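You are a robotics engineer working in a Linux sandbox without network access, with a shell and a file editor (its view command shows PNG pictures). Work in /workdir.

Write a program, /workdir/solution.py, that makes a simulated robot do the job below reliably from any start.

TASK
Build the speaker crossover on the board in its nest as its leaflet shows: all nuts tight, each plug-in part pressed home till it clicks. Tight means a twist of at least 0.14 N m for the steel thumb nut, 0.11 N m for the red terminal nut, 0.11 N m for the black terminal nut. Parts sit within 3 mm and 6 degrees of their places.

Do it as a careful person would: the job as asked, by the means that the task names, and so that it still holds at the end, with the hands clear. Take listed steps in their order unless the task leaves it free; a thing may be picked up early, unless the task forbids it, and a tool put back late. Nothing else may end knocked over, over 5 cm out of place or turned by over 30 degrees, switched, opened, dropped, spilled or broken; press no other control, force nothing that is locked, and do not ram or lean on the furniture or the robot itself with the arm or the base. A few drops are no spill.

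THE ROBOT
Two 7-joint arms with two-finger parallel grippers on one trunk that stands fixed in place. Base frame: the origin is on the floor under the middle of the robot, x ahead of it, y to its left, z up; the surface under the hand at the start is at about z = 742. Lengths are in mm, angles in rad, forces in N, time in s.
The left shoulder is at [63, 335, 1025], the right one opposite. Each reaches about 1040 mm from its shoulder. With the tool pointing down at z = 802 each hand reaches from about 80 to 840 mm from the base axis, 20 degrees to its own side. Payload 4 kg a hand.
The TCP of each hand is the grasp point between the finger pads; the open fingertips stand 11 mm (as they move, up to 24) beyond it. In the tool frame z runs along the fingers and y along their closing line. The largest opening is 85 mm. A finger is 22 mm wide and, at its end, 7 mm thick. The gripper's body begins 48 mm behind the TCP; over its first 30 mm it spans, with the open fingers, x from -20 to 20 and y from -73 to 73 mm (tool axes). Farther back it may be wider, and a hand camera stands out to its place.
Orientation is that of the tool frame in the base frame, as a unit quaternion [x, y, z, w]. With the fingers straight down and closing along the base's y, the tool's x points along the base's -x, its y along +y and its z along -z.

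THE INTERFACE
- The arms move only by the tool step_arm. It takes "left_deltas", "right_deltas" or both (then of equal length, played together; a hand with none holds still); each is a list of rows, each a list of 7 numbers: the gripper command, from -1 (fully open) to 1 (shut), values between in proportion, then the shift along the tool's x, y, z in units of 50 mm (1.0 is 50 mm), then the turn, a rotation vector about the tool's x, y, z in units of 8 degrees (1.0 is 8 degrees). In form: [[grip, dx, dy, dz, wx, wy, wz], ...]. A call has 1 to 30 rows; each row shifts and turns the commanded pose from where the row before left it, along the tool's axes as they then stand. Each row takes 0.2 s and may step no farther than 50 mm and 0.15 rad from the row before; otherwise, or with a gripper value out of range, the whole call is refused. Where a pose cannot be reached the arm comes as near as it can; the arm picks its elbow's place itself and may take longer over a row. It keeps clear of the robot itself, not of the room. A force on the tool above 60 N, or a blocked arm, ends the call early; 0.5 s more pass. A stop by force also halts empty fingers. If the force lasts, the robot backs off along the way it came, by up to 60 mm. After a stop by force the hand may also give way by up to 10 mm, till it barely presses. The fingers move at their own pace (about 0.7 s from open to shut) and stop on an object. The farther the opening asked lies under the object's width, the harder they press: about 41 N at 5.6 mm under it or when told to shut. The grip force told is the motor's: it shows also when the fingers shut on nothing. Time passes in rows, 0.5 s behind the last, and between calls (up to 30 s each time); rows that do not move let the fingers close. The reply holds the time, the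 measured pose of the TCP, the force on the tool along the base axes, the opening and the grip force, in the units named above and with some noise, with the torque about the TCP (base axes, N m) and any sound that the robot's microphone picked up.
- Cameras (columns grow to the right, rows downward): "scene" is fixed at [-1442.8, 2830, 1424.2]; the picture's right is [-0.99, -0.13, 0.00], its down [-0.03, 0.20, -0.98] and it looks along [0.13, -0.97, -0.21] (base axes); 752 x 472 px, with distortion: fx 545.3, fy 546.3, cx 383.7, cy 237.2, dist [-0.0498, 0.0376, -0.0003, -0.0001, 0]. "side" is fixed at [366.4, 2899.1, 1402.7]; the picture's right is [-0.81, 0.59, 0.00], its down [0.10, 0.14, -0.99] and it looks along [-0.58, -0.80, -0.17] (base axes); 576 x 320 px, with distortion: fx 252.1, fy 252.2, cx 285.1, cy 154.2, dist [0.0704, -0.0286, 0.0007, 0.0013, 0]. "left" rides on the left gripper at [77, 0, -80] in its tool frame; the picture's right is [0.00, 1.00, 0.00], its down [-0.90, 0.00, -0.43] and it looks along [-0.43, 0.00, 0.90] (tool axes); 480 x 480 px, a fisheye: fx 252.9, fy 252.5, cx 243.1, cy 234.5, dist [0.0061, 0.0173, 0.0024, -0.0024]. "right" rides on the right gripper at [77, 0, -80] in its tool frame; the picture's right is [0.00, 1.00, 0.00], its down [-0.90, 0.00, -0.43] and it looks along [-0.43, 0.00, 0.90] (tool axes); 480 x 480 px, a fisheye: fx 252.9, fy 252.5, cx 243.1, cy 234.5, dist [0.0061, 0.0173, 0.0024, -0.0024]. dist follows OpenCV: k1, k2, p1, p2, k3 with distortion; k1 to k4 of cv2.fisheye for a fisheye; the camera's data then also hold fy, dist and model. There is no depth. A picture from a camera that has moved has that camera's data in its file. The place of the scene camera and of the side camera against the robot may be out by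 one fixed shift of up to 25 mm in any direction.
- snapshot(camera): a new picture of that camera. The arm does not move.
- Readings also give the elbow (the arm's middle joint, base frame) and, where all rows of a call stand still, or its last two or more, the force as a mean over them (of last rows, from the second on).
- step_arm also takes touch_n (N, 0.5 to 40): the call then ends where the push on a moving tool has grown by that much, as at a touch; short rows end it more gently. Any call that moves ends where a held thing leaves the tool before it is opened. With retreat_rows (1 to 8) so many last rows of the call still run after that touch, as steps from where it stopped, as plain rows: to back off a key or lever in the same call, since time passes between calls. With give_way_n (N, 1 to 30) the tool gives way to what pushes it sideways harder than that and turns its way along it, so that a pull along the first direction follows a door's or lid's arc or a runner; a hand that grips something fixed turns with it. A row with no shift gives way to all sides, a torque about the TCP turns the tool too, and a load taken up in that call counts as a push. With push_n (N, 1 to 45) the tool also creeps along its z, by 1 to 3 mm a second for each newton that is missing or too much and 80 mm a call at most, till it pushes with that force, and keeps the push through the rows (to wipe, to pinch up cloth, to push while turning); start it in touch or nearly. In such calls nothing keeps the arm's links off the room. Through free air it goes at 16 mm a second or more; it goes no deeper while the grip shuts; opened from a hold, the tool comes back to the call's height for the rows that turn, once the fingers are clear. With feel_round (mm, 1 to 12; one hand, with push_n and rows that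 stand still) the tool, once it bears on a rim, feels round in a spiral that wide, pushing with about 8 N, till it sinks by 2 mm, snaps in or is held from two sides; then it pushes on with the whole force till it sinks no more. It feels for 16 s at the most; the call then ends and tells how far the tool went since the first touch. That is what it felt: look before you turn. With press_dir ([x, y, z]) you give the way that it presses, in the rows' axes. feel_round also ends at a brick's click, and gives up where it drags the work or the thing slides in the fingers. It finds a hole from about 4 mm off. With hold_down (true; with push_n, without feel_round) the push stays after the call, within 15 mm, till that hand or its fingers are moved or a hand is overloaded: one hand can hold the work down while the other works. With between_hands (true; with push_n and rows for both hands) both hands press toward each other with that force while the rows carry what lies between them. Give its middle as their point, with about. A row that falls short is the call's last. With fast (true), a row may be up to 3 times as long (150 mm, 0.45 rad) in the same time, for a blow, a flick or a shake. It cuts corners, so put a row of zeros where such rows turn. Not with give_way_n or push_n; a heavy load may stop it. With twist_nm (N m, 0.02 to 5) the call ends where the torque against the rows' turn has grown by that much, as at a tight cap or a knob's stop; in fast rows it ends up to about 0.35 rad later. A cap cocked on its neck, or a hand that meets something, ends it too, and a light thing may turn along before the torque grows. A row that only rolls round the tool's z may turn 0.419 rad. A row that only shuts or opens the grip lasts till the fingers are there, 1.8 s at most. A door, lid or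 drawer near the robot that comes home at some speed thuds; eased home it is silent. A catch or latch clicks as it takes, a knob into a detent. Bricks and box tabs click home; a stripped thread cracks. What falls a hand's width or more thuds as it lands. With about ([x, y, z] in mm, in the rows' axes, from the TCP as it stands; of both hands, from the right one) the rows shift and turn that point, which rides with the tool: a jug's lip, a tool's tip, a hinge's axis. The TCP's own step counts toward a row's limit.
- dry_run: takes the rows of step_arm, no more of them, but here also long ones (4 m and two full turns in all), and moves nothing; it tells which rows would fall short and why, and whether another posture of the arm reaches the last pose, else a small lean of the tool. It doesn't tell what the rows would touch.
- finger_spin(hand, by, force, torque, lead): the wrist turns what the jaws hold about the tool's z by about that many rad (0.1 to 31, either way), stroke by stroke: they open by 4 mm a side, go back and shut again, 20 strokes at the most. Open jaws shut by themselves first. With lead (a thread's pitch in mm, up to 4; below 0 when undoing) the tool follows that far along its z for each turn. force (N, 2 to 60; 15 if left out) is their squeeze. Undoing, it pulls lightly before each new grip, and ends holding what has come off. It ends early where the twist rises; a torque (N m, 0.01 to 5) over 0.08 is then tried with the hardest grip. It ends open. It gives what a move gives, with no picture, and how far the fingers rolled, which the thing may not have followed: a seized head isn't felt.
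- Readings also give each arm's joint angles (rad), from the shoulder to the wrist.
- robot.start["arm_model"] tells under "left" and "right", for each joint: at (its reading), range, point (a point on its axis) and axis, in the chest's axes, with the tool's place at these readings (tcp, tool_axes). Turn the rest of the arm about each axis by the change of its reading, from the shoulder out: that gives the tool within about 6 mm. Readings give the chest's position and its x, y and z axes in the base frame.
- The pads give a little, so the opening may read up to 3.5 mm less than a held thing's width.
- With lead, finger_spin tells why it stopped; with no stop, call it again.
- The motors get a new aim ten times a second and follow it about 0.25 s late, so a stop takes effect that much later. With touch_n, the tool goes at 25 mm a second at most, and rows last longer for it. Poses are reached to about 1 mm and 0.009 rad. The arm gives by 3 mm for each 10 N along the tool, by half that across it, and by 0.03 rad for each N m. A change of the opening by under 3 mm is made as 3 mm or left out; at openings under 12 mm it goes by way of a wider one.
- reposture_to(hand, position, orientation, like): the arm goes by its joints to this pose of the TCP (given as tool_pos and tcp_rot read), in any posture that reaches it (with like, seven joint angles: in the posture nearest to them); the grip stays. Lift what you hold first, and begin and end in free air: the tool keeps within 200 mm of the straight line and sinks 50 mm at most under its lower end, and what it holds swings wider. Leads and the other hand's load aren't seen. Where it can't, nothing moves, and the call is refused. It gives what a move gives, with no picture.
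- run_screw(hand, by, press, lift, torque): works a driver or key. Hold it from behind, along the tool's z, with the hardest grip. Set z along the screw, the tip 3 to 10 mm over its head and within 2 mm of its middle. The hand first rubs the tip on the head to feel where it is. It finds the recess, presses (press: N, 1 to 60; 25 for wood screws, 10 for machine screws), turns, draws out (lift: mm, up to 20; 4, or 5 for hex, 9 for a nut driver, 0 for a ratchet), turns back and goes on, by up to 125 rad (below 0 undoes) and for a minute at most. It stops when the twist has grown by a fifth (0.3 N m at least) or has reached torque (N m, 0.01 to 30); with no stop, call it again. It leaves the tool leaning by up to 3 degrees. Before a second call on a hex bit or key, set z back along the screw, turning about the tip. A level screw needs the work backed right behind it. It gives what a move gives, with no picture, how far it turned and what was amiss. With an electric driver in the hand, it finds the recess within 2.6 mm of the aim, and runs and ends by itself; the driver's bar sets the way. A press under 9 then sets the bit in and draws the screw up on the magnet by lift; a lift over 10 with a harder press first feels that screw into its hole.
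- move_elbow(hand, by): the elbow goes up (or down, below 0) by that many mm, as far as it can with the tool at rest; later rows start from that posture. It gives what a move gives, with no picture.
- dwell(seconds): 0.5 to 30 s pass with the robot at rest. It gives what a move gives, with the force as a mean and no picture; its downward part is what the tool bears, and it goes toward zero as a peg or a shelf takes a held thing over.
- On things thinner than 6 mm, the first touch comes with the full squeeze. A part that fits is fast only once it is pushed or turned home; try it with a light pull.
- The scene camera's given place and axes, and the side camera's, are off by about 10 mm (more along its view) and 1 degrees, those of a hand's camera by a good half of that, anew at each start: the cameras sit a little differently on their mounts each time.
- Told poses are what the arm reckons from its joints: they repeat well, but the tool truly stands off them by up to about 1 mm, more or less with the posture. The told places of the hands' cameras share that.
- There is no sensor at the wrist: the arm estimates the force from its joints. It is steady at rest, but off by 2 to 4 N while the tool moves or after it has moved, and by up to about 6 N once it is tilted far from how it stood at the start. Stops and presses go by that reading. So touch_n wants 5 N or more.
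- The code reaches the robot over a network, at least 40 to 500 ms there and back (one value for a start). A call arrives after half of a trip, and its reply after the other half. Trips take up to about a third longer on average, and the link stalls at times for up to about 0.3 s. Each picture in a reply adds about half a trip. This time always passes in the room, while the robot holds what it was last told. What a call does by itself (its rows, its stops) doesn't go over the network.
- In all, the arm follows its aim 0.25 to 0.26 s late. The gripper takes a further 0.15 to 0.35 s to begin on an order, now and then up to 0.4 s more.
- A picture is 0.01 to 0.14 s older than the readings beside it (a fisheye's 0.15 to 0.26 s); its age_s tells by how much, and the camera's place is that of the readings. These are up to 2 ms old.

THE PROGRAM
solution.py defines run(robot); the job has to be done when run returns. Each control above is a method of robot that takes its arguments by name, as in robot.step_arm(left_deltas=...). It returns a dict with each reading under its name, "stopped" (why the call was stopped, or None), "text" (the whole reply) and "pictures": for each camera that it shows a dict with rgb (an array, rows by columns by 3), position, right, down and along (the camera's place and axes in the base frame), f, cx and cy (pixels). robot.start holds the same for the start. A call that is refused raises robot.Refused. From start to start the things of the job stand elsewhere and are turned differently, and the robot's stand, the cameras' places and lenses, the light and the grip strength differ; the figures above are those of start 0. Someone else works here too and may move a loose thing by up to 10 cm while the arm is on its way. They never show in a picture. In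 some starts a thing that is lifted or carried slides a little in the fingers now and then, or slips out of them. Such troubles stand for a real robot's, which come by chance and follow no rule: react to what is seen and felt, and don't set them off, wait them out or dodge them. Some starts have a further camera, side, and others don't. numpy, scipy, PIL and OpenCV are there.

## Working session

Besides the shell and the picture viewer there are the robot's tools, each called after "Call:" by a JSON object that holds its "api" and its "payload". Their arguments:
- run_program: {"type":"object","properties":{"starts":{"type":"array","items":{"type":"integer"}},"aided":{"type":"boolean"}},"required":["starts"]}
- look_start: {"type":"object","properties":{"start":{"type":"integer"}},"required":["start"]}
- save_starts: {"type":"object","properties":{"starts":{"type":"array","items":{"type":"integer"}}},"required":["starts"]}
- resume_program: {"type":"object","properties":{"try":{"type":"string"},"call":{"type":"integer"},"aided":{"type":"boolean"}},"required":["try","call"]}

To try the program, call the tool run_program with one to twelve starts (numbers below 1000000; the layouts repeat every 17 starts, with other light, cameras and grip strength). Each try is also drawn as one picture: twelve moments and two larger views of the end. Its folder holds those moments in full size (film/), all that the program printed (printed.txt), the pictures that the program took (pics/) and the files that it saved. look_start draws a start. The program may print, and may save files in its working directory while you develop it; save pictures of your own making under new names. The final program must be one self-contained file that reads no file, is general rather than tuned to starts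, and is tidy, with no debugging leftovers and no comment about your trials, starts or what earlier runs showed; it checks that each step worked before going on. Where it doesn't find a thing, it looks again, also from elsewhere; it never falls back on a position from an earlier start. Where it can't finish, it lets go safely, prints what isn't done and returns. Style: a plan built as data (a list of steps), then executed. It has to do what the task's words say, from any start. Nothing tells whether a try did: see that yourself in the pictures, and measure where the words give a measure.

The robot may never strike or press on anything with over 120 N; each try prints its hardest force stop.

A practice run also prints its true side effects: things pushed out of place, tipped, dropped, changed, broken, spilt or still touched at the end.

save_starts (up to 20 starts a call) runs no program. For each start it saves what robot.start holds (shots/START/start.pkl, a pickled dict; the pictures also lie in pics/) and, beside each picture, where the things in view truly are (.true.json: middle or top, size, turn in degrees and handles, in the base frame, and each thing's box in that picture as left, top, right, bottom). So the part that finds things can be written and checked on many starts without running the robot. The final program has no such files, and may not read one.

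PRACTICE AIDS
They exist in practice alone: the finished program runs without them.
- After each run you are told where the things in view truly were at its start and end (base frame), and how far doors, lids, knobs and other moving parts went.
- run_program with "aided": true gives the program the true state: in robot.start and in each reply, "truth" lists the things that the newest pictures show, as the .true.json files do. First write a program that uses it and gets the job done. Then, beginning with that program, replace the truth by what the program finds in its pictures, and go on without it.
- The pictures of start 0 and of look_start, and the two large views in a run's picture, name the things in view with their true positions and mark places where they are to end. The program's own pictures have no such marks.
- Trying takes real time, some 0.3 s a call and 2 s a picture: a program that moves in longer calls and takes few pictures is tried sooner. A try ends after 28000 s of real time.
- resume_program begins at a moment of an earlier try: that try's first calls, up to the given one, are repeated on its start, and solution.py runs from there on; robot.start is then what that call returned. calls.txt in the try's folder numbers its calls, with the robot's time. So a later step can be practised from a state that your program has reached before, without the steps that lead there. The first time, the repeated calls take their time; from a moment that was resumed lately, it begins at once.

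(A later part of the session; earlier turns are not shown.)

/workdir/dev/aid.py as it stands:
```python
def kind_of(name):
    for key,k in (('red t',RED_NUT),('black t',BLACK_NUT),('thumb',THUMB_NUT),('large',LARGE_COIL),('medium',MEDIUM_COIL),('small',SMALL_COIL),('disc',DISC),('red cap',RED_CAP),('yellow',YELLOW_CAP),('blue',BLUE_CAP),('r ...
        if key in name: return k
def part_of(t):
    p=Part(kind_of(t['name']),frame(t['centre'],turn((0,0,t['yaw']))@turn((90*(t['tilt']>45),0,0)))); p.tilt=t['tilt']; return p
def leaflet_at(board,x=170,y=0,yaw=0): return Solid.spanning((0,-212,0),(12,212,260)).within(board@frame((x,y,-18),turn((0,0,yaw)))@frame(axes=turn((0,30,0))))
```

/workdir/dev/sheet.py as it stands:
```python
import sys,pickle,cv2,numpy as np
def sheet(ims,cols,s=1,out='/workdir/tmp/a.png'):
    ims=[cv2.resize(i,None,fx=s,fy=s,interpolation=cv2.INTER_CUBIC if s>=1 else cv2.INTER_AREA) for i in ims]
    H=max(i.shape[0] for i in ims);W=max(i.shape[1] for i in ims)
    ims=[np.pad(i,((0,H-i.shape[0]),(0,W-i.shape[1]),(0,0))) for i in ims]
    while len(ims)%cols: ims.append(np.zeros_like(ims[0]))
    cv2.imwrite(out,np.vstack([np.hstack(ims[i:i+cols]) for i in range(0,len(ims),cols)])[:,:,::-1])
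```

Call:
{"api": "run_program", "payload": {"starts": [582,583,584,585,586,587,588,589,590,591,592,593]}}

```text
start 582: the program ran to its end; ended at 3144 s after 1253 calls; force stops 0; side effects: none; picture: runs/017_start582/film.png
truly, at the start (base frame, mm): large copper coil middle [400.0, -441.0, 753.0], turned -126.0 degrees; white clamp disc middle [738.0, -142.0, 746.0], turned -66.0 degrees; medium copper coil middle [267.0, -155.0, 751.0], turned 5.0 degrees; white clamp disc middle [382.0, -127.0, 744.0], turned -32.0 degrees; small copper coil middle [536.0, -208.0, 751.0], turned -27.0 degrees; white clamp disc middle [798.0, -160.0, 746.0], turned -177.0 degrees; red terminal nut middle [409.0, -236.0, 749.0], turned 107.0 degrees; black terminal nut middle [432.0, -516.0, 749.0], turned -35.0 degrees; steel thumb nut middle [710.0, -325.0, 749.0], turned 168.0 degrees; steel thumb nut middle [842.0, -171.0, 749.0], turned -122.0 degrees; steel thumb nut middle [596.0, -259.0, 749.0], turned -88.0 degrees; red capacitor middle [568.0, -602.0, 753.0], turned -176.0 degrees; yellow capacitor middle [320.0, -772.0, 749.0], turned -105.0 degrees; blue capacitor middle [611.0, -653.0, 749.0], turned -7.0 degrees; blue capacitor middle [711.0, -590.0, 749.0], turned -39.0 degrees; white resistor middle [472.0, -814.0, 746.0], turned 95.0 degrees
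truly, at the end (base frame, mm): large copper coil middle [617.0, -351.0, 773.0], turned -120.0 degrees; white clamp disc middle [617.0, -436.0, 786.0], turned -56.0 degrees; medium copper coil middle [617.0, -436.0, 771.0], turned 9.0 degrees; white clamp disc middle [617.0, -351.0, 790.0], turned -34.0 degrees; small copper coil middle [617.0, -516.0, 769.0], turned -28.0 degrees; white clamp disc middle [616.0, -516.0, 782.0], turned -177.0 degrees; red terminal nut middle [507.0, -324.0, 781.0], turned 112.0 degrees; black terminal nut middle [507.0, -364.0, 781.0], turned -30.0 degrees; steel thumb nut middle [617.0, -516.0, 793.0], turned 158.0 degrees; steel thumb nut middle [617.0, -351.0, 801.0], turned -125.0 degrees; steel thumb nut middle [617.0, -436.0, 797.0], turned -51.0 degrees; red capacitor middle [555.0, -344.0, 775.0], turned -90.0 degrees; yellow capacitor middle [555.0, -408.0, 773.0], turned -90.0 degrees; blue capacitor middle [555.0, -470.0, 771.0], turned -90.0 degrees; blue capacitor middle [555.0, -528.0, 771.0], turned -90.0 degrees; white resistor middle [507.0, -401.0, 777.0], turned -90.0 degrees
All parts are on.

start 583: the program ran to its end; ended at 2614 s after 1119 calls; force stops 0; side effects: none; picture: runs/017_start583/film.png
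truly, at the start (base frame, mm): large copper coil middle [298.0, -371.0, 753.0], turned -97.0 degrees; white clamp disc middle [863.0, -238.0, 746.0], turned -36.0 degrees; medium copper coil middle [421.0, -456.0, 751.0], turned 38.0 degrees; white clamp disc middle [741.0, -315.0, 746.0], turned 106.0 degrees; small copper coil middle [711.0, -382.0, 751.0], turned 162.0 degrees; white clamp disc middle [591.0, -168.0, 746.0], turned -158.0 degrees; red terminal nut middle [436.0, -710.0, 749.0], turned -108.0 degrees; black terminal nut middle [513.0, -814.0, 751.0], turned -87.0 degrees; steel thumb nut middle [426.0, -223.0, 747.0], turned -123.0 degrees; steel thumb nut middle [681.0, -266.0, 749.0], turned -153.0 degrees; steel thumb nut middle [779.0, -224.0, 749.0], turned 14.0 degrees; red capacitor middle [350.0, -471.0, 751.0], turned 95.0 degrees; yellow capacitor middle [356.0, -641.0, 749.0], turned 22.0 degrees; blue capacitor middle [708.0, -538.0, 749.0], turned 127.0 degrees; blue capacitor middle [589.0, -809.0, 749.0], turned 134.0 degrees; white resistor middle [597.0, -706.0, 748.0], turned -52.0 degrees
truly, at the end (base frame, mm): large copper coil middle [616.0, -399.0, 773.0], turned -100.0 degrees; white clamp disc middle [615.0, -485.0, 786.0], turned -70.0 degrees; medium copper coil middle [615.0, -484.0, 771.0], turned 42.0 degrees; white clamp disc middle [615.0, -565.0, 782.0], turned 111.0 degrees; small copper coil middle [615.0, -564.0, 769.0], turned 145.0 degrees; white clamp disc middle [616.0, -400.0, 790.0], turned -154.0 degrees; red terminal nut middle [506.0, -373.0, 781.0], turned -111.0 degrees; black terminal nut middle [506.0, -413.0, 781.0], turned -81.0 degrees; steel thumb nut middle [616.0, -565.0, 793.0],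 turned -137.0 degrees; steel thumb nut middle [616.0, -485.0, 797.0], turned -164.0 degrees; steel thumb nut middle [616.0, -400.0, 801.0], turned 6.0 degrees; red capacitor middle [554.0, -393.0, 775.0], turned -90.0 degrees; yellow capacitor middle [554.0, -457.0, 773.0], turned -90.0 degrees; blue capacitor middle [554.0, -519.0, 771.0], turned -90.0 degrees; blue capacitor middle [554.0, -577.0, 771.0], turned -90.0 degrees; white resistor middle [506.0, -483.0, 777.0], turned -90.0 degrees
All parts are on.

start 584: the program ran to its end; ended at 2769 s after 1127 calls; force stops 0; side effects: none; picture: runs/017_start584/film.png
truly, at the start (base frame, mm): large copper coil middle [342.0, -279.0, 753.0], turned 133.0 degrees; white clamp disc middle [551.0, -247.0, 746.0], turned 37.0 degrees; medium copper coil middle [375.0, -450.0, 751.0], turned 134.0 degrees; white clamp disc middle [709.0, -424.0, 746.0], turned -144.0 degrees; small copper coil middle [451.0, -265.0, 751.0], turned 121.0 degrees; white clamp disc middle [608.0, -244.0, 746.0], turned 155.0 degrees; red terminal nut middle [717.0, -512.0, 751.0], turned 148.0 degrees; black terminal nut middle [537.0, -622.0, 751.0], turned -73.0 degrees; steel thumb nut middle [653.0, -146.0, 749.0], turned 152.0 degrees; steel thumb nut middle [815.0, -163.0, 749.0], turned 174.0 degrees; steel thumb nut middle [489.0, -205.0, 749.0], turned 26.0 degrees; red capacitor middle [563.0, -844.0, 751.0], turned -128.0 degrees; yellow capacitor middle [396.0, -526.0, 749.0], turned -154.0 degrees; blue capacitor middle [327.0, -548.0, 747.0], turned 82.0 degrees; blue capacitor middle [388.0, -632.0, 747.0], turned 130.0 degrees; white resistor middle [646.0, -632.0, 748.0], turned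 69.0 degrees
truly, at the end (base frame, mm): large copper coil middle [618.0, -349.0, 773.0], turned 138.0 degrees; white clamp disc middle [617.0, -349.0, 790.0], turned 42.0 degrees; medium copper coil middle [616.0, -435.0, 771.0], turned 138.0 degrees; white clamp disc middle [616.0, -515.0, 782.0], turned -109.0 degrees; small copper coil middle [617.0, -515.0, 769.0], turned 126.0 degrees; white clamp disc middle [617.0, -434.0, 786.0], turned 160.0 degrees; red terminal nut middle [507.0, -322.0, 781.0], turned 115.0 degrees; black terminal nut middle [507.0, -362.0, 781.0], turned -67.0 degrees; steel thumb nut middle [617.0, -514.0, 793.0], turned 146.0 degrees; steel thumb nut middle [617.0, -349.0, 801.0], turned 158.0 degrees; steel thumb nut middle [617.0, -434.0, 797.0], turned 17.0 degrees; red capacitor middle [555.0, -342.0, 775.0], turned -90.0 degrees; yellow capacitor middle [555.0, -406.0, 773.0], turned -90.0 degrees; blue capacitor middle [555.0, -526.0, 771.0], turned -90.0 degrees; blue capacitor middle [555.0, -468.0, 771.0], turned -90.0 degrees; white resistor middle [507.0, -432.0, 777.0], turned -90.0 degrees
All parts are on.

start 585: the program ran to its end; ended at 3060 s after 1253 calls; force stops 0; side effects: none; picture: runs/017_start585/film.png
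truly, at the start (base frame, mm): large copper coil middle [415.0, -440.0, 753.0], turned 167.0 degrees; white clamp disc middle [466.0, -195.0, 744.0], turned -93.0 degrees; medium copper coil middle [602.0, -265.0, 753.0], turned 35.0 degrees; white clamp disc middle [408.0, -278.0, 744.0], turned -27.0 degrees; small copper coil middle [700.0, -254.0, 751.0], turned 128.0 degrees; white clamp disc middle [773.0, -444.0, 746.0], turned -27.0 degrees; red terminal nut middle [543.0, -843.0, 751.0], turned 36.0 degrees; black terminal nut middle [814.0, -742.0, 751.0], turned -1.0 degrees; steel thumb nut middle [792.0, -335.0, 749.0], turned 117.0 degrees; steel thumb nut middle [745.0, -158.0, 749.0], turned 24.0 degrees; steel thumb nut middle [521.0, -287.0, 749.0], turned 114.0 degrees; red capacitor middle [651.0, -858.0, 752.0], turned 165.0 degrees; yellow capacitor middle [437.0, -726.0, 749.0], turned 147.0 degrees; blue capacitor middle [518.0, -737.0, 749.0], turned 34.0 degrees; blue capacitor middle [519.0, -674.0, 749.0], turned -100.0 degrees; white resistor middle [375.0, -560.0, 746.0], turned 9.0 degrees
truly, at the end (base frame, mm): large copper coil middle [667.0, -401.0, 773.0], turned 162.0 degrees; white clamp disc middle [666.0, -400.0, 790.0], turned -90.0 degrees; medium copper coil middle [667.0, -486.0, 771.0], turned 39.0 degrees; white clamp disc middle [667.0, -565.0, 782.0], turned -31.0 degrees; small copper coil middle [667.0, -565.0, 769.0], turned 125.0 degrees; white clamp disc middle [667.0, -485.0, 786.0], turned -27.0 degrees; red terminal nut middle [557.0, -373.0, 781.0], turned 38.0 degrees; black terminal nut middle [557.0, -413.0, 781.0], turned 19.0 degrees; steel thumb nut middle [667.0, -565.0, 793.0], turned 109.0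 degrees; steel thumb nut middle [667.0, -400.0, 801.0], turned 16.0 degrees; steel thumb nut middle [667.0, -485.0, 797.0], turned 102.0 degrees; red capacitor middle [605.0, -393.0, 775.0], turned -90.0 degrees; yellow capacitor middle [605.0, -457.0, 773.0], turned -90.0 degrees; blue capacitor middle [605.0, -519.0, 771.0], turned -90.0 degrees; blue capacitor middle [605.0, -577.0, 771.0], turned -90.0 degrees; white resistor middle [557.0, -483.0, 777.0], turned -90.0 degrees
All parts are on.

start 586: the program ran to its end; ended at 2704 s after 1194 calls; force stops 0; side effects: none; picture: runs/017_start586/film.png
truly, at the start (base frame, mm): large copper coil middle [383.0, -297.0, 753.0], turned 70.0 degrees; white clamp disc middle [476.0, -267.0, 746.0], turned -111.0 degrees; medium copper coil middle [820.0, -192.0, 753.0], turned 152.0 degrees; white clamp disc middle [673.0, -232.0, 746.0], turned 15.0 degrees; small copper coil middle [712.0, -364.0, 751.0], turned -88.0 degrees; white clamp disc middle [693.0, -123.0, 746.0], turned -173.0 degrees; red terminal nut middle [423.0, -453.0, 749.0], turned 67.0 degrees; black terminal nut middle [490.0, -705.0, 751.0], turned 78.0 degrees; steel thumb nut middle [360.0, -102.0, 747.0], turned 124.0 degrees; steel thumb nut middle [438.0, -131.0, 747.0], turned 124.0 degrees; steel thumb nut middle [533.0, -230.0, 749.0], turned 106.0 degrees; red capacitor middle [733.0, -604.0, 753.0], turned -30.0 degrees; yellow capacitor middle [720.0, -664.0, 751.0], turned -36.0 degrees; blue capacitor middle [585.0, -732.0, 749.0], turned -41.0 degrees; blue capacitor middle [662.0, -770.0, 749.0], turned 163.0 degrees; white resistor middle [400.0, -709.0, 746.0], turned 37.0 degrees
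truly, at the end (base frame, mm): large copper coil middle [617.0, -351.0, 773.0], turned 75.0 degrees; white clamp disc middle [617.0, -516.0, 782.0], turned -66.0 degrees; medium copper coil middle [617.0, -436.0, 771.0], turned 154.0 degrees; white clamp disc middle [617.0, -436.0, 786.0], turned 10.0 degrees; small copper coil middle [617.0, -516.0, 769.0], turned -88.0 degrees; white clamp disc middle [616.0, -350.0, 790.0], turned -168.0 degrees; red terminal nut middle [507.0, -323.0, 781.0], turned 74.0 degrees; black terminal nut middle [507.0, -363.0, 781.0], turned 81.0 degrees; steel thumb nut middle [617.0, -350.0, 801.0], turned 109.0 degrees; steel thumb nut middle [617.0, -515.0, 793.0], turned 116.0 degrees; steel thumb nut middle [617.0, -435.0, 797.0], turned 99.0 degrees; red capacitor middle [555.0, -343.0, 775.0], turned -90.0 degrees; yellow capacitor middle [555.0, -407.0, 773.0], turned -90.0 degrees; blue capacitor middle [555.0, -527.0, 771.0], turned -90.0 degrees; blue capacitor middle [555.0, -469.0, 771.0], turned -90.0 degrees; white resistor middle [507.0, -400.0, 777.0], turned -90.0 degrees
All parts are on.

start 587: the program ran to its end; ended at 3012 s after 1334 calls; force stops 0; side effects: none; picture: runs/017_start587/film.png
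truly, at the start (base frame, mm): large copper coil middle [704.0, -188.0, 755.0], turned -104.0 degrees; white clamp disc middle [541.0, -141.0, 746.0], turned -83.0 degrees; medium copper coil middle [368.0, -473.0, 751.0], turned -134.0 degrees; white clamp disc middle [343.0, -108.0, 744.0], turned 27.0 degrees; small copper coil middle [723.0, -523.0, 751.0], turned -87.0 degrees; white clamp disc middle [391.0, -166.0, 744.0], turned -145.0 degrees; red terminal nut middle [397.0, -237.0, 749.0], turned -112.0 degrees; black terminal nut middle [733.0, -580.0, 751.0], turned 136.0 degrees; steel thumb nut middle [838.0, -158.0, 749.0], turned 71.0 degrees; steel thumb nut middle [459.0, -244.0, 749.0], turned 155.0 degrees; steel thumb nut middle [777.0, -182.0, 749.0], turned 37.0 degrees; red capacitor middle [388.0, -645.0, 751.0], turned 110.0 degrees; yellow capacitor middle [690.0, -765.0, 751.0], turned 34.0 degrees; blue capacitor middle [631.0, -708.0, 749.0], turned -27.0 degrees; blue capacitor middle [620.0, -758.0, 749.0], turned 8.0 degrees; white resistor middle [727.0, -639.0, 748.0], turned 45.0 degrees
truly, at the end (base frame, mm): large copper coil middle [615.0, -351.0, 773.0], turned -97.0 degrees; white clamp disc middle [616.0, -516.0, 782.0], turned -88.0 degrees; medium copper coil middle [617.0, -435.0, 771.0], turned -130.0 degrees; white clamp disc middle [617.0, -435.0, 786.0], turned 35.0 degrees; small copper coil middle [616.0, -516.0, 769.0], turned -88.0 degrees; white clamp disc middle [616.0, -351.0, 790.0], turned -150.0 degrees; red terminal nut middle [506.0, -324.0, 781.0], turned -106.0 degrees; black terminal nut middle [506.0, -364.0, 781.0], turned 134.0 degrees; steel thumb nut middle [616.0, -435.0, 797.0], turned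 60.0 degrees; steel thumb nut middle [616.0, -515.0, 793.0], turned 148.0 degrees; steel thumb nut middle [616.0, -350.0, 801.0], turned 32.0 degrees; red capacitor middle [554.0, -343.0, 775.0], turned -90.0 degrees; yellow capacitor middle [554.0, -407.0, 773.0], turned -90.0 degrees; blue capacitor middle [554.0, -469.0, 771.0], turned -90.0 degrees; blue capacitor middle [554.0, -527.0, 771.0], turned -90.0 degrees; white resistor middle [506.0, -401.0, 777.0], turned -90.0 degrees
All parts are on.

start 588: the program ran to its end; ended at 2718 s after 1136 calls; force stops 0; side effects: none; picture: runs/017_start588/film.png
truly, at the start (base frame, mm): large copper coil middle [726.0, -423.0, 755.0], turned 36.0 degrees; white clamp disc middle [429.0, -393.0, 744.0], turned 43.0 degrees; medium copper coil middle [680.0, -164.0, 753.0], turned -36.0 degrees; white clamp disc middle [374.0, -326.0, 744.0], turned 82.0 degrees; small copper coil middle [546.0, -115.0, 751.0], turned -1.0 degrees; white clamp disc middle [687.0, -89.0, 746.0], turned -104.0 degrees; red terminal nut middle [729.0, -767.0, 751.0], turned -39.0 degrees; black terminal nut middle [743.0, -582.0, 751.0], turned 37.0 degrees; steel thumb nut middle [518.0, -253.0, 749.0], turned -111.0 degrees; steel thumb nut middle [749.0, -326.0, 749.0], turned 156.0 degrees; steel thumb nut middle [344.0, -444.0, 747.0], turned -65.0 degrees; red capacitor middle [563.0, -667.0, 753.0], turned -57.0 degrees; yellow capacitor middle [683.0, -850.0, 749.0], turned -176.0 degrees; blue capacitor middle [395.0, -521.0, 747.0], turned -71.0 degrees; blue capacitor middle [456.0, -801.0, 749.0], turned 168.0 degrees; white resistor middle [529.0, -732.0, 748.0], turned -137.0 degrees
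truly, at the end (base frame, mm): large copper coil middle [617.0, -350.0, 773.0], turned 31.0 degrees; white clamp disc middle [616.0, -516.0, 782.0], turned 46.0 degrees; medium copper coil middle [617.0, -435.0, 771.0], turned -31.0 degrees; white clamp disc middle [616.0, -351.0, 790.0], turned 87.0 degrees; small copper coil middle [617.0, -516.0, 769.0], turned 3.0 degrees; white clamp disc middle [617.0, -436.0, 786.0], turned -109.0 degrees; red terminal nut middle [507.0, -324.0, 781.0], turned -40.0 degrees; black terminal nut middle [507.0, -364.0, 781.0], turned 43.0 degrees; steel thumb nut middle [617.0, -351.0, 801.0], turned -115.0 degrees; steel thumb nut middle [617.0, -516.0, 793.0], turned -68.0 degrees; steel thumb nut middle [617.0, -436.0, 797.0], turned -71.0 degrees; red capacitor middle [555.0, -344.0, 775.0], turned -90.0 degrees; yellow capacitor middle [555.0, -408.0, 773.0], turned -90.0 degrees; blue capacitor middle [555.0, -528.0, 771.0], turned -90.0 degrees; blue capacitor middle [555.0, -470.0, 771.0], turned -90.0 degrees; white resistor middle [507.0, -401.0, 777.0], turned -90.0 degrees
All parts are on.

start 589: the program ran to its end; ended at 2643 s after 1108 calls; force stops 0; side effects: none; picture: runs/017_start589/film.png
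truly, at the start (base frame, mm): large copper coil middle [517.0, -205.0, 755.0], turned 43.0 degrees; white clamp disc middle [411.0, -77.0, 744.0], turned 63.0 degrees; medium copper coil middle [671.0, -138.0, 753.0], turned -129.0 degrees; white clamp disc middle [701.0, -420.0, 746.0], turned 82.0 degrees; small copper coil middle [340.0, -209.0, 749.0], turned 171.0 degrees; white clamp disc middle [662.0, -257.0, 746.0], turned -150.0 degrees; red terminal nut middle [420.0, -405.0, 749.0], turned 9.0 degrees; black terminal nut middle [722.0, -493.0, 751.0], turned 107.0 degrees; steel thumb nut middle [741.0, -338.0, 749.0], turned 116.0 degrees; steel thumb nut middle [544.0, -126.0, 749.0], turned -4.0 degrees; steel thumb nut middle [437.0, -190.0, 747.0], turned 59.0 degrees; red capacitor middle [474.0, -788.0, 753.0], turned -86.0 degrees; yellow capacitor middle [423.0, -617.0, 749.0], turned -123.0 degrees; blue capacitor middle [552.0, -671.0, 749.0], turned -9.0 degrees; blue capacitor middle [669.0, -731.0, 749.0], turned 93.0 degrees; white resistor middle [422.0, -530.0, 746.0], turned -82.0 degrees
truly, at the end (base frame, mm): large copper coil middle [616.0, -349.0, 773.0], turned 46.0 degrees; white clamp disc middle [617.0, -434.0, 786.0], turned 68.0 degrees; medium copper coil middle [617.0, -434.0, 771.0], turned -125.0 degrees; white clamp disc middle [616.0, -514.0, 782.0], turned 76.0 degrees; small copper coil middle [616.0, -515.0, 769.0], turned 179.0 degrees; white clamp disc middle [617.0, -348.0, 790.0], turned -175.0 degrees; red terminal nut middle [507.0, -322.0, 781.0], turned 7.0 degrees; black terminal nut middle [507.0, -362.0, 781.0], turned 77.0 degrees; steel thumb nut middle [617.0, -514.0, 793.0], turned 153.0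 degrees; steel thumb nut middle [617.0, -349.0, 801.0], turned -13.0 degrees; steel thumb nut middle [617.0, -434.0, 797.0], turned 52.0 degrees; red capacitor middle [555.0, -342.0, 775.0], turned -90.0 degrees; yellow capacitor middle [555.0, -406.0, 773.0], turned -90.0 degrees; blue capacitor middle [555.0, -526.0, 771.0], turned -90.0 degrees; blue capacitor middle [555.0, -468.0, 771.0], turned -90.0 degrees; white resistor middle [507.0, -432.0, 777.0], turned -90.0 degrees
All parts are on.

start 590: the program ran to its end; ended at 1696 s after 593 calls; force stops 0; side effects: none; picture: runs/017_start590/film.png
truly, at the start (base frame, mm): large copper coil middle [345.0, -296.0, 753.0], turned 139.0 degrees; white clamp disc middle [740.0, -320.0, 746.0], turned -49.0 degrees; medium copper coil middle [443.0, -237.0, 753.0], turned 30.0 degrees; white clamp disc middle [730.0, -223.0, 746.0], turned 18.0 degrees; small copper coil middle [518.0, -307.0, 751.0], turned -77.0 degrees; white clamp disc middle [664.0, -265.0, 746.0], turned 134.0 degrees; red terminal nut middle [720.0, -390.0, 751.0], turned 14.0 degrees; black terminal nut middle [622.0, -754.0, 751.0], turned -120.0 degrees; steel thumb nut middle [420.0, -404.0, 747.0], turned 95.0 degrees; steel thumb nut middle [611.0, -226.0, 749.0], turned 18.0 degrees; steel thumb nut middle [593.0, -286.0, 749.0], turned 156.0 degrees; red capacitor middle [476.0, -849.0, 753.0], turned -26.0 degrees; yellow capacitor middle [454.0, -695.0, 751.0], turned 24.0 degrees; blue capacitor middle [607.0, -692.0, 749.0], turned 3.0 degrees; blue capacitor middle [384.0, -669.0, 747.0], turned -25.0 degrees; white resistor middle [609.0, -888.0, 746.0], turned -21.0 degrees
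truly, at the end (base frame, mm): large copper coil middle [615.0, -400.0, 773.0], turned 143.0 degrees; white clamp disc middle [616.0, -485.0, 786.0], turned -63.0 degrees; medium copper coil middle [615.0, -485.0, 771.0], turned 28.0 degrees; white clamp disc middle [616.0, -400.0, 790.0], turned 32.0 degrees; small copper coil middle [616.0, -566.0, 769.0], turned -124.0 degrees; white clamp disc middle [615.0, -565.0, 782.0], turned 129.0 degrees; red terminal nut middle [505.0, -374.0, 781.0], turned 12.0 degrees; black terminal nut middle [505.0, -414.0, 781.0], turned -124.0 degrees; steel thumb nut middle [461.0, -466.0, 754.0], turned 94.0 degrees; steel thumb nut middle [615.0, -401.0, 801.0], turned 7.0 degrees; steel thumb nut middle [615.0, -486.0, 797.0], turned 151.0 degrees; red capacitor middle [476.0, -849.0, 753.0], turned -26.0 degrees; yellow capacitor middle [454.0, -695.0, 751.0], turned 24.0 degrees; blue capacitor middle [607.0, -692.0, 749.0], turned 3.0 degrees; blue capacitor middle [384.0, -669.0, 747.0], turned -25.0 degrees; white resistor middle [609.0, -888.0, 746.0], turned -21.0 degrees
Stopped: the steel thumb nut is out of reach
Not done: screw steel thumb nut, plug blue capacitor, plug blue capacitor, plug yellow capacitor, plug red capacitor, plug orange HIGH plug, plug green LOW plug, plug pink fuse, plug white resistor, plug white resistor

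start 591: the program ran to its end; ended at 3654 s after 1330 calls; force stops 0; side effects: none; picture: runs/017_start591/film.png
truly, at the start (base frame, mm): large copper coil middle [466.0, -248.0, 753.0], turned 62.0 degrees; white clamp disc middle [770.0, -162.0, 746.0], turned 93.0 degrees; medium copper coil middle [793.0, -227.0, 753.0], turned -152.0 degrees; white clamp disc middle [737.0, -435.0, 746.0], turned -27.0 degrees; small copper coil middle [429.0, -396.0, 749.0], turned 73.0 degrees; white clamp disc middle [613.0, -263.0, 746.0], turned -75.0 degrees; red terminal nut middle [492.0, -717.0, 749.0], turned 101.0 degrees; black terminal nut middle [505.0, -833.0, 751.0], turned -107.0 degrees; steel thumb nut middle [776.0, -544.0, 749.0], turned 135.0 degrees; steel thumb nut middle [554.0, -206.0, 749.0], turned -17.0 degrees; steel thumb nut middle [696.0, -252.0, 749.0], turned 12.0 degrees; red capacitor middle [461.0, -485.0, 751.0], turned -18.0 degrees; yellow capacitor middle [569.0, -669.0, 751.0], turned 20.0 degrees; blue capacitor middle [652.0, -817.0, 749.0], turned 107.0 degrees; blue capacitor middle [504.0, -658.0, 749.0], turned -83.0 degrees; white resistor middle [640.0, -689.0, 748.0], turned -31.0 degrees
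truly, at the end (base frame, mm): large copper coil middle [668.0, -400.0, 773.0], turned 66.0 degrees; white clamp disc middle [667.0, -400.0, 790.0], turned 101.0 degrees; medium copper coil middle [668.0, -485.0, 771.0], turned -156.0 degrees; white clamp disc middle [667.0, -565.0, 782.0], turned -23.0 degrees; small copper coil middle [666.0, -565.0, 769.0], turned 79.0 degrees; white clamp disc middle [667.0, -485.0, 786.0], turned -80.0 degrees; red terminal nut middle [557.0, -373.0, 781.0], turned 104.0 degrees; black terminal nut middle [557.0, -413.0, 781.0], turned -101.0 degrees; steel thumb nut middle [667.0, -565.0, 793.0], turned 128.0 degrees; steel thumb nut middle [667.0, -400.0, 801.0], turned -28.0 degrees; steel thumb nut middle [667.0, -485.0, 797.0], turned 8.0 degrees; red capacitor middle [605.0, -393.0, 775.0], turned -90.0 degrees; yellow capacitor middle [605.0, -457.0, 773.0], turned -90.0 degrees; blue capacitor middle [605.0, -519.0, 771.0], turned -90.0 degrees; blue capacitor middle [605.0, -577.0, 771.0], turned -90.0 degrees; white resistor middle [557.0, -483.0, 777.0], turned -90.0 degrees
All parts are on.

start 592: the program ran to its end; ended at 2954 s after 1186 calls; force stops 0; side effects: none; picture: runs/017_start592/film.png
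truly, at the start (base frame, mm): large copper coil middle [377.0, -344.0, 753.0], turned -111.0 degrees; white clamp disc middle [475.0, -229.0, 746.0], turned -126.0 degrees; medium copper coil middle [587.0, -207.0, 753.0], turned 31.0 degrees; white clamp disc middle [588.0, -142.0, 746.0], turned 136.0 degrees; small copper coil middle [832.0, -110.0, 751.0], turned -100.0 degrees; white clamp disc middle [668.0, -231.0, 746.0], turned 179.0 degrees; red terminal nut middle [614.0, -636.0, 751.0], turned -129.0 degrees; black terminal nut middle [566.0, -633.0, 751.0], turned 61.0 degrees; steel thumb nut middle [437.0, -35.0, 747.0], turned 32.0 degrees; steel thumb nut middle [739.0, -99.0, 749.0], turned -143.0 degrees; steel thumb nut middle [511.0, -134.0, 749.0], turned 73.0 degrees; red capacitor middle [377.0, -553.0, 751.0], turned 170.0 degrees; yellow capacitor middle [280.0, -609.0, 749.0], turned 139.0 degrees; blue capacitor middle [495.0, -749.0, 749.0], turned -140.0 degrees; blue capacitor middle [433.0, -527.0, 747.0], turned -176.0 degrees; white resistor middle [333.0, -710.0, 746.0], turned 106.0 degrees
truly, at the end (base frame, mm): large copper coil middle [618.0, -351.0, 773.0], turned -115.0 degrees; white clamp disc middle [617.0, -436.0, 786.0], turned -131.0 degrees; medium copper coil middle [617.0, -436.0, 771.0], turned 27.0 degrees; white clamp disc middle [616.0, -351.0, 790.0], turned 131.0 degrees; small copper coil middle [617.0, -516.0, 769.0], turned -101.0 degrees; white clamp disc middle [617.0, -516.0, 782.0], turned 174.0 degrees; red terminal nut middle [507.0, -324.0, 781.0], turned -132.0 degrees; black terminal nut middle [507.0, -364.0, 781.0], turned 67.0 degrees; steel thumb nut middle [617.0, -436.0, 797.0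], turned -7.0 degrees; steel thumb nut middle [617.0, -516.0, 793.0], turned -155.0 degrees; steel thumb nut middle [617.0, -351.0, 801.0], turned 62.0 degrees; red capacitor middle [555.0, -344.0, 775.0], turned -90.0 degrees; yellow capacitor middle [555.0, -408.0, 773.0], turned -90.0 degrees; blue capacitor middle [555.0, -528.0, 771.0], turned -90.0 degrees; blue capacitor middle [555.0, -470.0, 771.0], turned -90.0 degrees; white resistor middle [507.0, -401.0, 777.0], turned -90.0 degrees
All parts are on.

start 593: the program ran to its end; ended at 2843 s after 1269 calls; force stops 0; side effects: none; picture: runs/017_start593/film.png
truly, at the start (base frame, mm): large copper coil middle [459.0, -218.0, 755.0], turned -47.0 degrees; white clamp disc middle [430.0, -293.0, 744.0], turned 43.0 degrees; medium copper coil middle [686.0, -304.0, 753.0], turned -40.0 degrees; white clamp disc middle [447.0, -496.0, 746.0], turned -153.0 degrees; small copper coil middle [684.0, -198.0, 751.0], turned -75.0 degrees; white clamp disc middle [721.0, -367.0, 746.0], turned 13.0 degrees; red terminal nut middle [376.0, -727.0, 749.0], turned 41.0 degrees; black terminal nut middle [742.0, -460.0, 751.0], turned 10.0 degrees; steel thumb nut middle [748.0, -225.0, 749.0], turned -71.0 degrees; steel thumb nut middle [556.0, -290.0, 749.0], turned -77.0 degrees; steel thumb nut middle [737.0, -416.0, 749.0], turned 144.0 degrees; red capacitor middle [593.0, -724.0, 753.0], turned -125.0 degrees; yellow capacitor middle [498.0, -687.0, 751.0], turned 136.0 degrees; blue capacitor middle [392.0, -608.0, 747.0], turned -36.0 degrees; blue capacitor middle [569.0, -860.0, 748.0], turned -99.0 degrees; white resistor middle [738.0, -527.0, 748.0], turned 41.0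 degrees
truly, at the end (base frame, mm): large copper coil middle [617.0, -399.0, 773.0], turned -48.0 degrees; white clamp disc middle [617.0, -564.0, 782.0], turned 45.0 degrees; medium copper coil middle [617.0, -484.0, 771.0], turned -35.0 degrees; white clamp disc middle [617.0, -400.0, 790.0], turned -157.0 degrees; small copper coil middle [616.0, -564.0, 769.0], turned -72.0 degrees; white clamp disc middle [616.0, -484.0, 786.0], turned 9.0 degrees; red terminal nut middle [506.0, -372.0, 781.0], turned 37.0 degrees; black terminal nut middle [506.0, -412.0, 781.0], turned 34.0 degrees; steel thumb nut middle [616.0, -399.0, 801.0], turned -73.0 degrees; steel thumb nut middle [616.0, -484.0, 797.0], turned -84.0 degrees; steel thumb nut middle [616.0, -564.0, 793.0], turned 110.0 degrees; red capacitor middle [554.0, -392.0, 775.0], turned -90.0 degrees; yellow capacitor middle [554.0, -456.0, 773.0], turned -90.0 degrees; blue capacitor middle [554.0, -518.0, 771.0], turned -90.0 degrees; blue capacitor middle [554.0, -576.0, 771.0], turned -90.0 degrees; white resistor middle [506.0, -482.0, 777.0], turned -90.0 degrees
All parts are on.
```

```bash
cd /workdir; ls runs/017_start590 runs/017_start590/pics | tail -50; tail -40 runs/017_start590/calls.txt; cat dev/ends.py; cat dev/data.py
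```

```text
461_right.json
461_right.png
473_right.json
473_right.png
478_right.json
478_right.png
482_right.json
482_right.png
492_right.json
492_right.png
518_right.json
518_right.png
524_right.json
524_right.png
528_right.json
528_right.png
538_right.json
538_right.png
549_right.json
549_right.png
554_right.json
554_right.png
558_right.json
558_right.png
568_right.json
568_right.png
592_right.json
592_right.png
597_right.json
597_right.png
601_right.json
601_right.png
611_right.json
611_right.png
614_right.json
614_right.png
617_right.json
617_right.png
620_right.json
620_right.png
624_right.json
624_right.png
628_right.json
628_right.png
631_right.json
631_right.png
634_right.json
634_right.png
638_right.json
638_right.png
554 1577.6 s snapshot
555 1579.2 s step_arm
556 1580.7 s step_arm
557 1581.8 s step_arm
558 1583.4 s reposture_to
559 1584.9 s reposture_to
560 1586.2 s step_arm
561 1588.1 s step_arm
562 1593.0 s reposture_to
563 1594.2 s step_arm
564 1594.4 s snapshot
565 1599.3 s reposture_to
566 1600.5 s step_arm
567 1600.7 s snapshot
568 1605.5 s reposture_to
569 1606.6 s step_arm
570 1606.8 s snapshot
571 1612.7 s reposture_to
572 1613.8 s step_arm
573 1614.0 s snapshot
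574 1618.2 s step_arm
575 1623.2 s reposture_to
576 1624.3 s step_arm
577 1624.5 s snapshot
578 1628.5 s reposture_to
579 1629.6 s step_arm
580 1629.9 s snapshot
581 1633.9 s reposture_to
582 1635.1 s step_arm
583 1635.3 s snapshot
584 1638.9 s reposture_to
585 1640.0 s step_arm
586 1640.2 s snapshot
587 1644.7 s reposture_to
588 1649.0 s reposture_to
589 1650.2 s step_arm
590 1650.4 s snapshot
591 1661.2 s step_arm
592 1692.2 s step_arm
593 1695.8 s reposture_to
import sys,glob,cv2,numpy as np
# ends.py NNN: the last hand picture of each try -> tmp/a.png ; the end view of the film -> tmp/b.png
A=[];B=[]
for r in sorted(glob.glob(f'/workdir/runs/{sys.argv[1]}_*')):
    p=sorted(glob.glob(r+'/pics/*_right.png'),key=lambda p:int(p.split('/')[-1].split('_')[0]))[-1]
    im=cv2.imread(p)[:400,40:440].copy(); cv2.putText(im,r[-3:],(4,20),0,.7,(0,255,0),2); A.append(im)
    f=cv2.imread(r+'/film.png')[600:,760:1160].copy(); cv2.putText(f,r[-3:],(4,20),0,.7,(0,255,0),2); B.append(f)
for L,n in((A,'a'),(B,'b')):
    L+= [0*L[0]]*(-len(L)%4)
    cv2.imwrite(f'/workdir/tmp/{n}.png',np.vstack([np.hstack(L[i:i+4]) for i in range(0,len(L),4)]))
import sys;sys.path.insert(0,'/workdir/dev')
from sol import *; import sol, pickle,time,glob,json
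from sheet import sheet
np.set_printoptions(precision=2,suppress=True,linewidth=170)
def log_of(run):
    L=[]
    with open(f'/workdir/runs/{run}/log.pkl','rb') as f:
        while True:
            try: L.append(pickle.load(f))
            except Exception: break
    return L[0] if isinstance(L[0],list) else L
def views_of(run,me=np.eye(4),only=None):
    V=[];w=85; pics=iter(sorted(glob.glob(f'/workdir/runs/{run}/pics/*_right.png'),key=lambda p:int(p.split('/')[-1].split('_')[0]))[1:])
    for n,(name,kw,r) in enumerate(log_of(run)):
        w=r.get('right_width',w)
        if name=='snapshot':
            f=next(pics,None); p=r['pictures']['right']
            if only is not None and n not in only and len(V)>=17: continue
            if 'rgb' not in p: p['rgb']=cv2.imread(f)[:,:,::-1]
            v=View(p,w,me); v.n=n; v.truth=r.get('truth'); V.append(v)
    return V
def load(run,only=None):
    V=views_of(run,only=only); b,m,s=calibrate(V[1:8],V[8:17],spot_board(V[0]))
    for v in V: v.calibrate(m)
    return {v.n:v for v in V},b
exec(open('/workdir/dev/aid.py').read())
def truth(i):
    seen={}
    for f in glob.glob(f'/workdir/shots/{i%17}/pics/*.true.json'):
        for t in json.load(open(f))['things']: seen[(t['name'],tuple(t['centre']))]=t
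    return list(seen.values())
def u8(a): return np.clip(a,0,255).astype(np.uint8)
def crop(v,point,label='',mm=26,size=250,part=None,solids=()):
    "a crop of a view round a 3-D point, with a part's outline"
    point=np.array(point,float); c=v.project(point); R=mm*253/np.linalg.norm(point-v.eye); S=size/(2*R)
    M=np.array([[S,0,size/2-S*c[0]],[0,S,size/2-S*c[1]]]); im=cv2.warpAffine(u8(v.rgb),M,(size,size),flags=cv2.INTER_CUBIC)
    if part is not None:
        o=part_outline(v,part,solids)
        for q in v.project(apply(part.frame,o.points)): cv2.circle(im,tuple(np.rint(M@np.r_[q,1]).astype(int)),1,(0,255,0),-1)
    cv2.putText(im,f'{v.n} {label}',(3,14),0,.45,(255,255,255)); return im
def snaps(run,a,b): return [n for n,(name,_,_) in enumerate(log_of(run)) if name=='snapshot' and a<=n<=b]
def layout(i):
    "(chain, bench) of layout i as surveyed"
    st,b,m,lf,F=pickle.load(open('/workdir/dev/layouts.pkl','rb'))[i]
    bench=Bench(b); bench.leaflet=Solid(lf,LEAFLET.half); bench.loose=[Part([k for k in KINDS if k.name==n][0],fr) for n,fr in F]
    return Chain(st),bench
def records(run):
    "the (call, what, kind, args, bench) records of searches and inspections"
    out=[]; K={k.name:k for k in KINDS}
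    with open(f'/workdir/runs/{run}/bench.pkl','rb') as f:
        while True:
            try: n,what,kind,args,b,lf,loose,done=pickle.load(f)
            except EOFError: break
            bench=Bench(b); bench.leaflet=Solid(lf,LEAFLET.half); bench.loose=[Part(K[k],fr) for k,fr in loose]; bench.done=[PLAN[i] for i in done]
            out.append((n,what,K[kind],args,bench))
    return out
import functools,os
@functools.cache
def _run(run):
    L=log_of(run); f=f'/workdir/runs/{run}/cal.pkl'
    if not os.path.exists(f):
        V=views_of(run,only=[]); pickle.dump(calibrate(V[1:8],V[8:17],spot_board(V[0])),open(f,'wb'))
    pics=sorted(glob.glob(f'/workdir/runs/{run}/pics/*_right.png'),key=lambda p:int(p.split('/')[-1].split('_')[0]))[1:]
    S=[n for n,l in enumerate(L) if l[0]=='snapshot']
    return {n:(L[n][2],L[n-1][2].get('right_width',85),p) for n,p in zip(S,pics)},pickle.load(open(f,'rb'))[1]
def view_at(run,n):
    D,m=_run(run); r,w,f=D[n]; v=View({**r['pictures']['right'],'rgb':cv2.imread(f)[:,:,::-1]},w,m); v.n=n; v.truth=r.get('truth'); return v
def last_views(run,n,k): return [view_at(run,i) for i in [i for i in _run(run)[0] if i<=n][-k:]]
```

View /workdir/runs/017_start590/film.png

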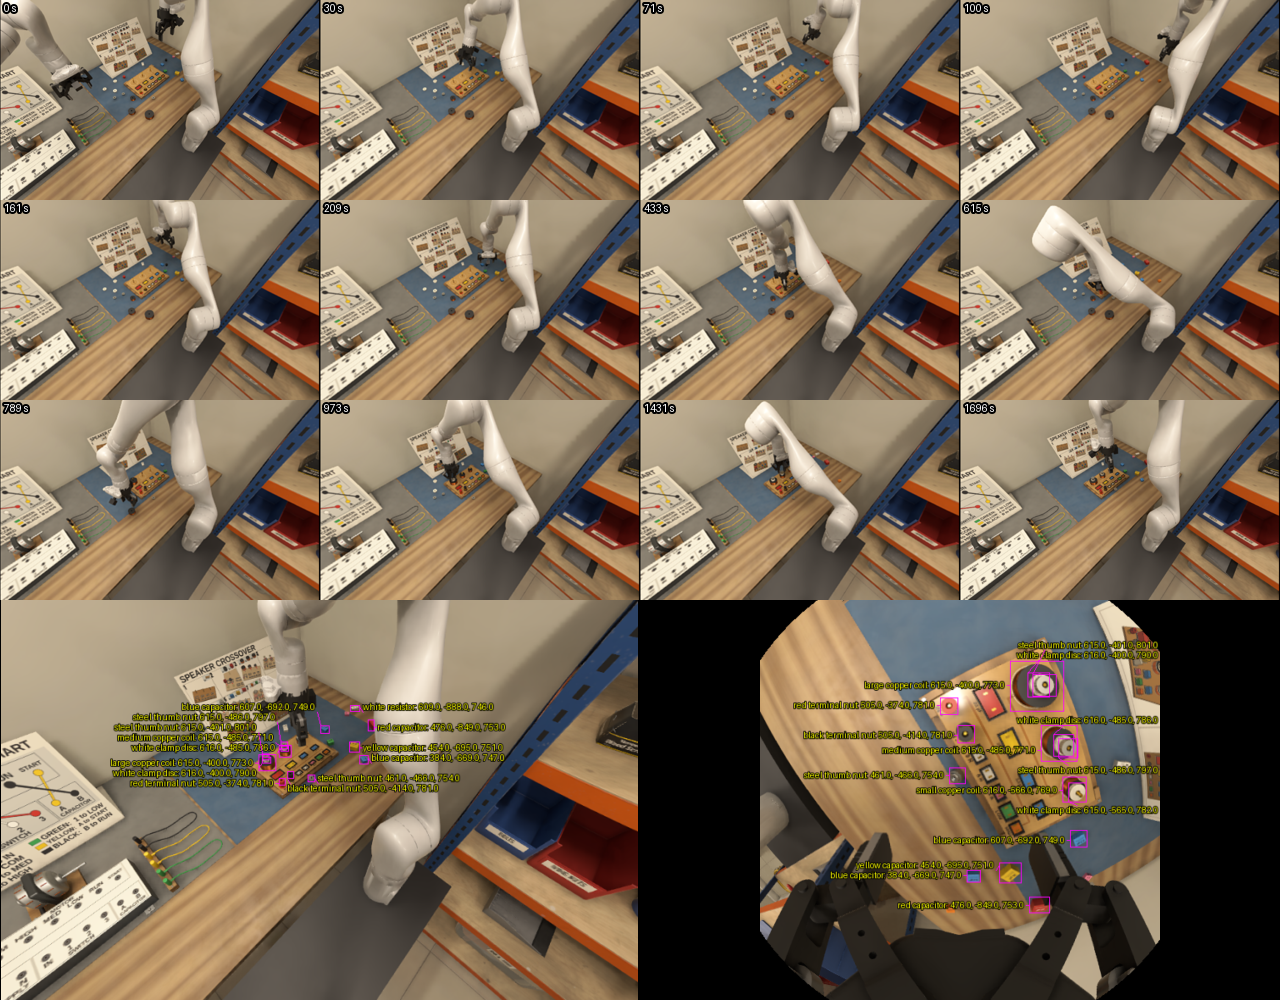

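```bash
cd /workdir && cat runs/017_start590/pics/638_right.json | head -40; python3 - <<'E'
import glob,cv2,numpy as np
fs=sorted(glob.glob('runs/017_start590/pics/*_right.png'),key=lambda p:int(p.split('/')[-1].split('_')[0]))[-12:]
ims=[]
for f in fs:
    im=cv2.imread(f); cv2.putText(im,f.split('/')[-1],(4,20),0,.7,(0,255,0),2); ims.append(im)
cv2.imwrite('tmp/a.png',np.vstack([np.hstack(ims[i:i+4]) for i in range(0,12,4)]))
E
sed -n 535,562p runs/017_start590/calls.txt
```

```text
{"position": [467.4, -461.4, 904.1], "right": [0.0026, -1.0, -0.0003], "down": [-0.9728, -0.0026, 0.2316], "along": [-0.2316, -0.0004, -0.9728], "f": 252.9, "cx": 243.1, "cy": 234.5, "fy": 252.5, "dist": [0.0061, 0.0173, 0.0024, -0.0024], "model": "fisheye", "age_s": 0.189}535 1503.9 s finger_spin
536 1504.8 s step_arm
537 1505.8 s step_arm
538 1545.2 s finger_spin
539 1546.1 s step_arm
540 1547.0 s step_arm
541 1558.3 s finger_spin
542 1559.2 s step_arm
543 1560.5 s step_arm
544 1561.7 s step_arm
545 1561.8 s snapshot
546 1563.2 s step_arm
547 1564.7 s step_arm
548 1571.1 s reposture_to
549 1572.2 s step_arm
550 1572.5 s snapshot
551 1573.9 s step_arm
552 1576.2 s step_arm
553 1577.3 s step_arm
554 1577.6 s snapshot
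555 1579.2 s step_arm
556 1580.7 s step_arm
557 1581.8 s step_arm
558 1583.4 s reposture_to
559 1584.9 s reposture_to
560 1586.2 s step_arm
561 1588.1 s step_arm
562 1593.0 s reposture_to
```

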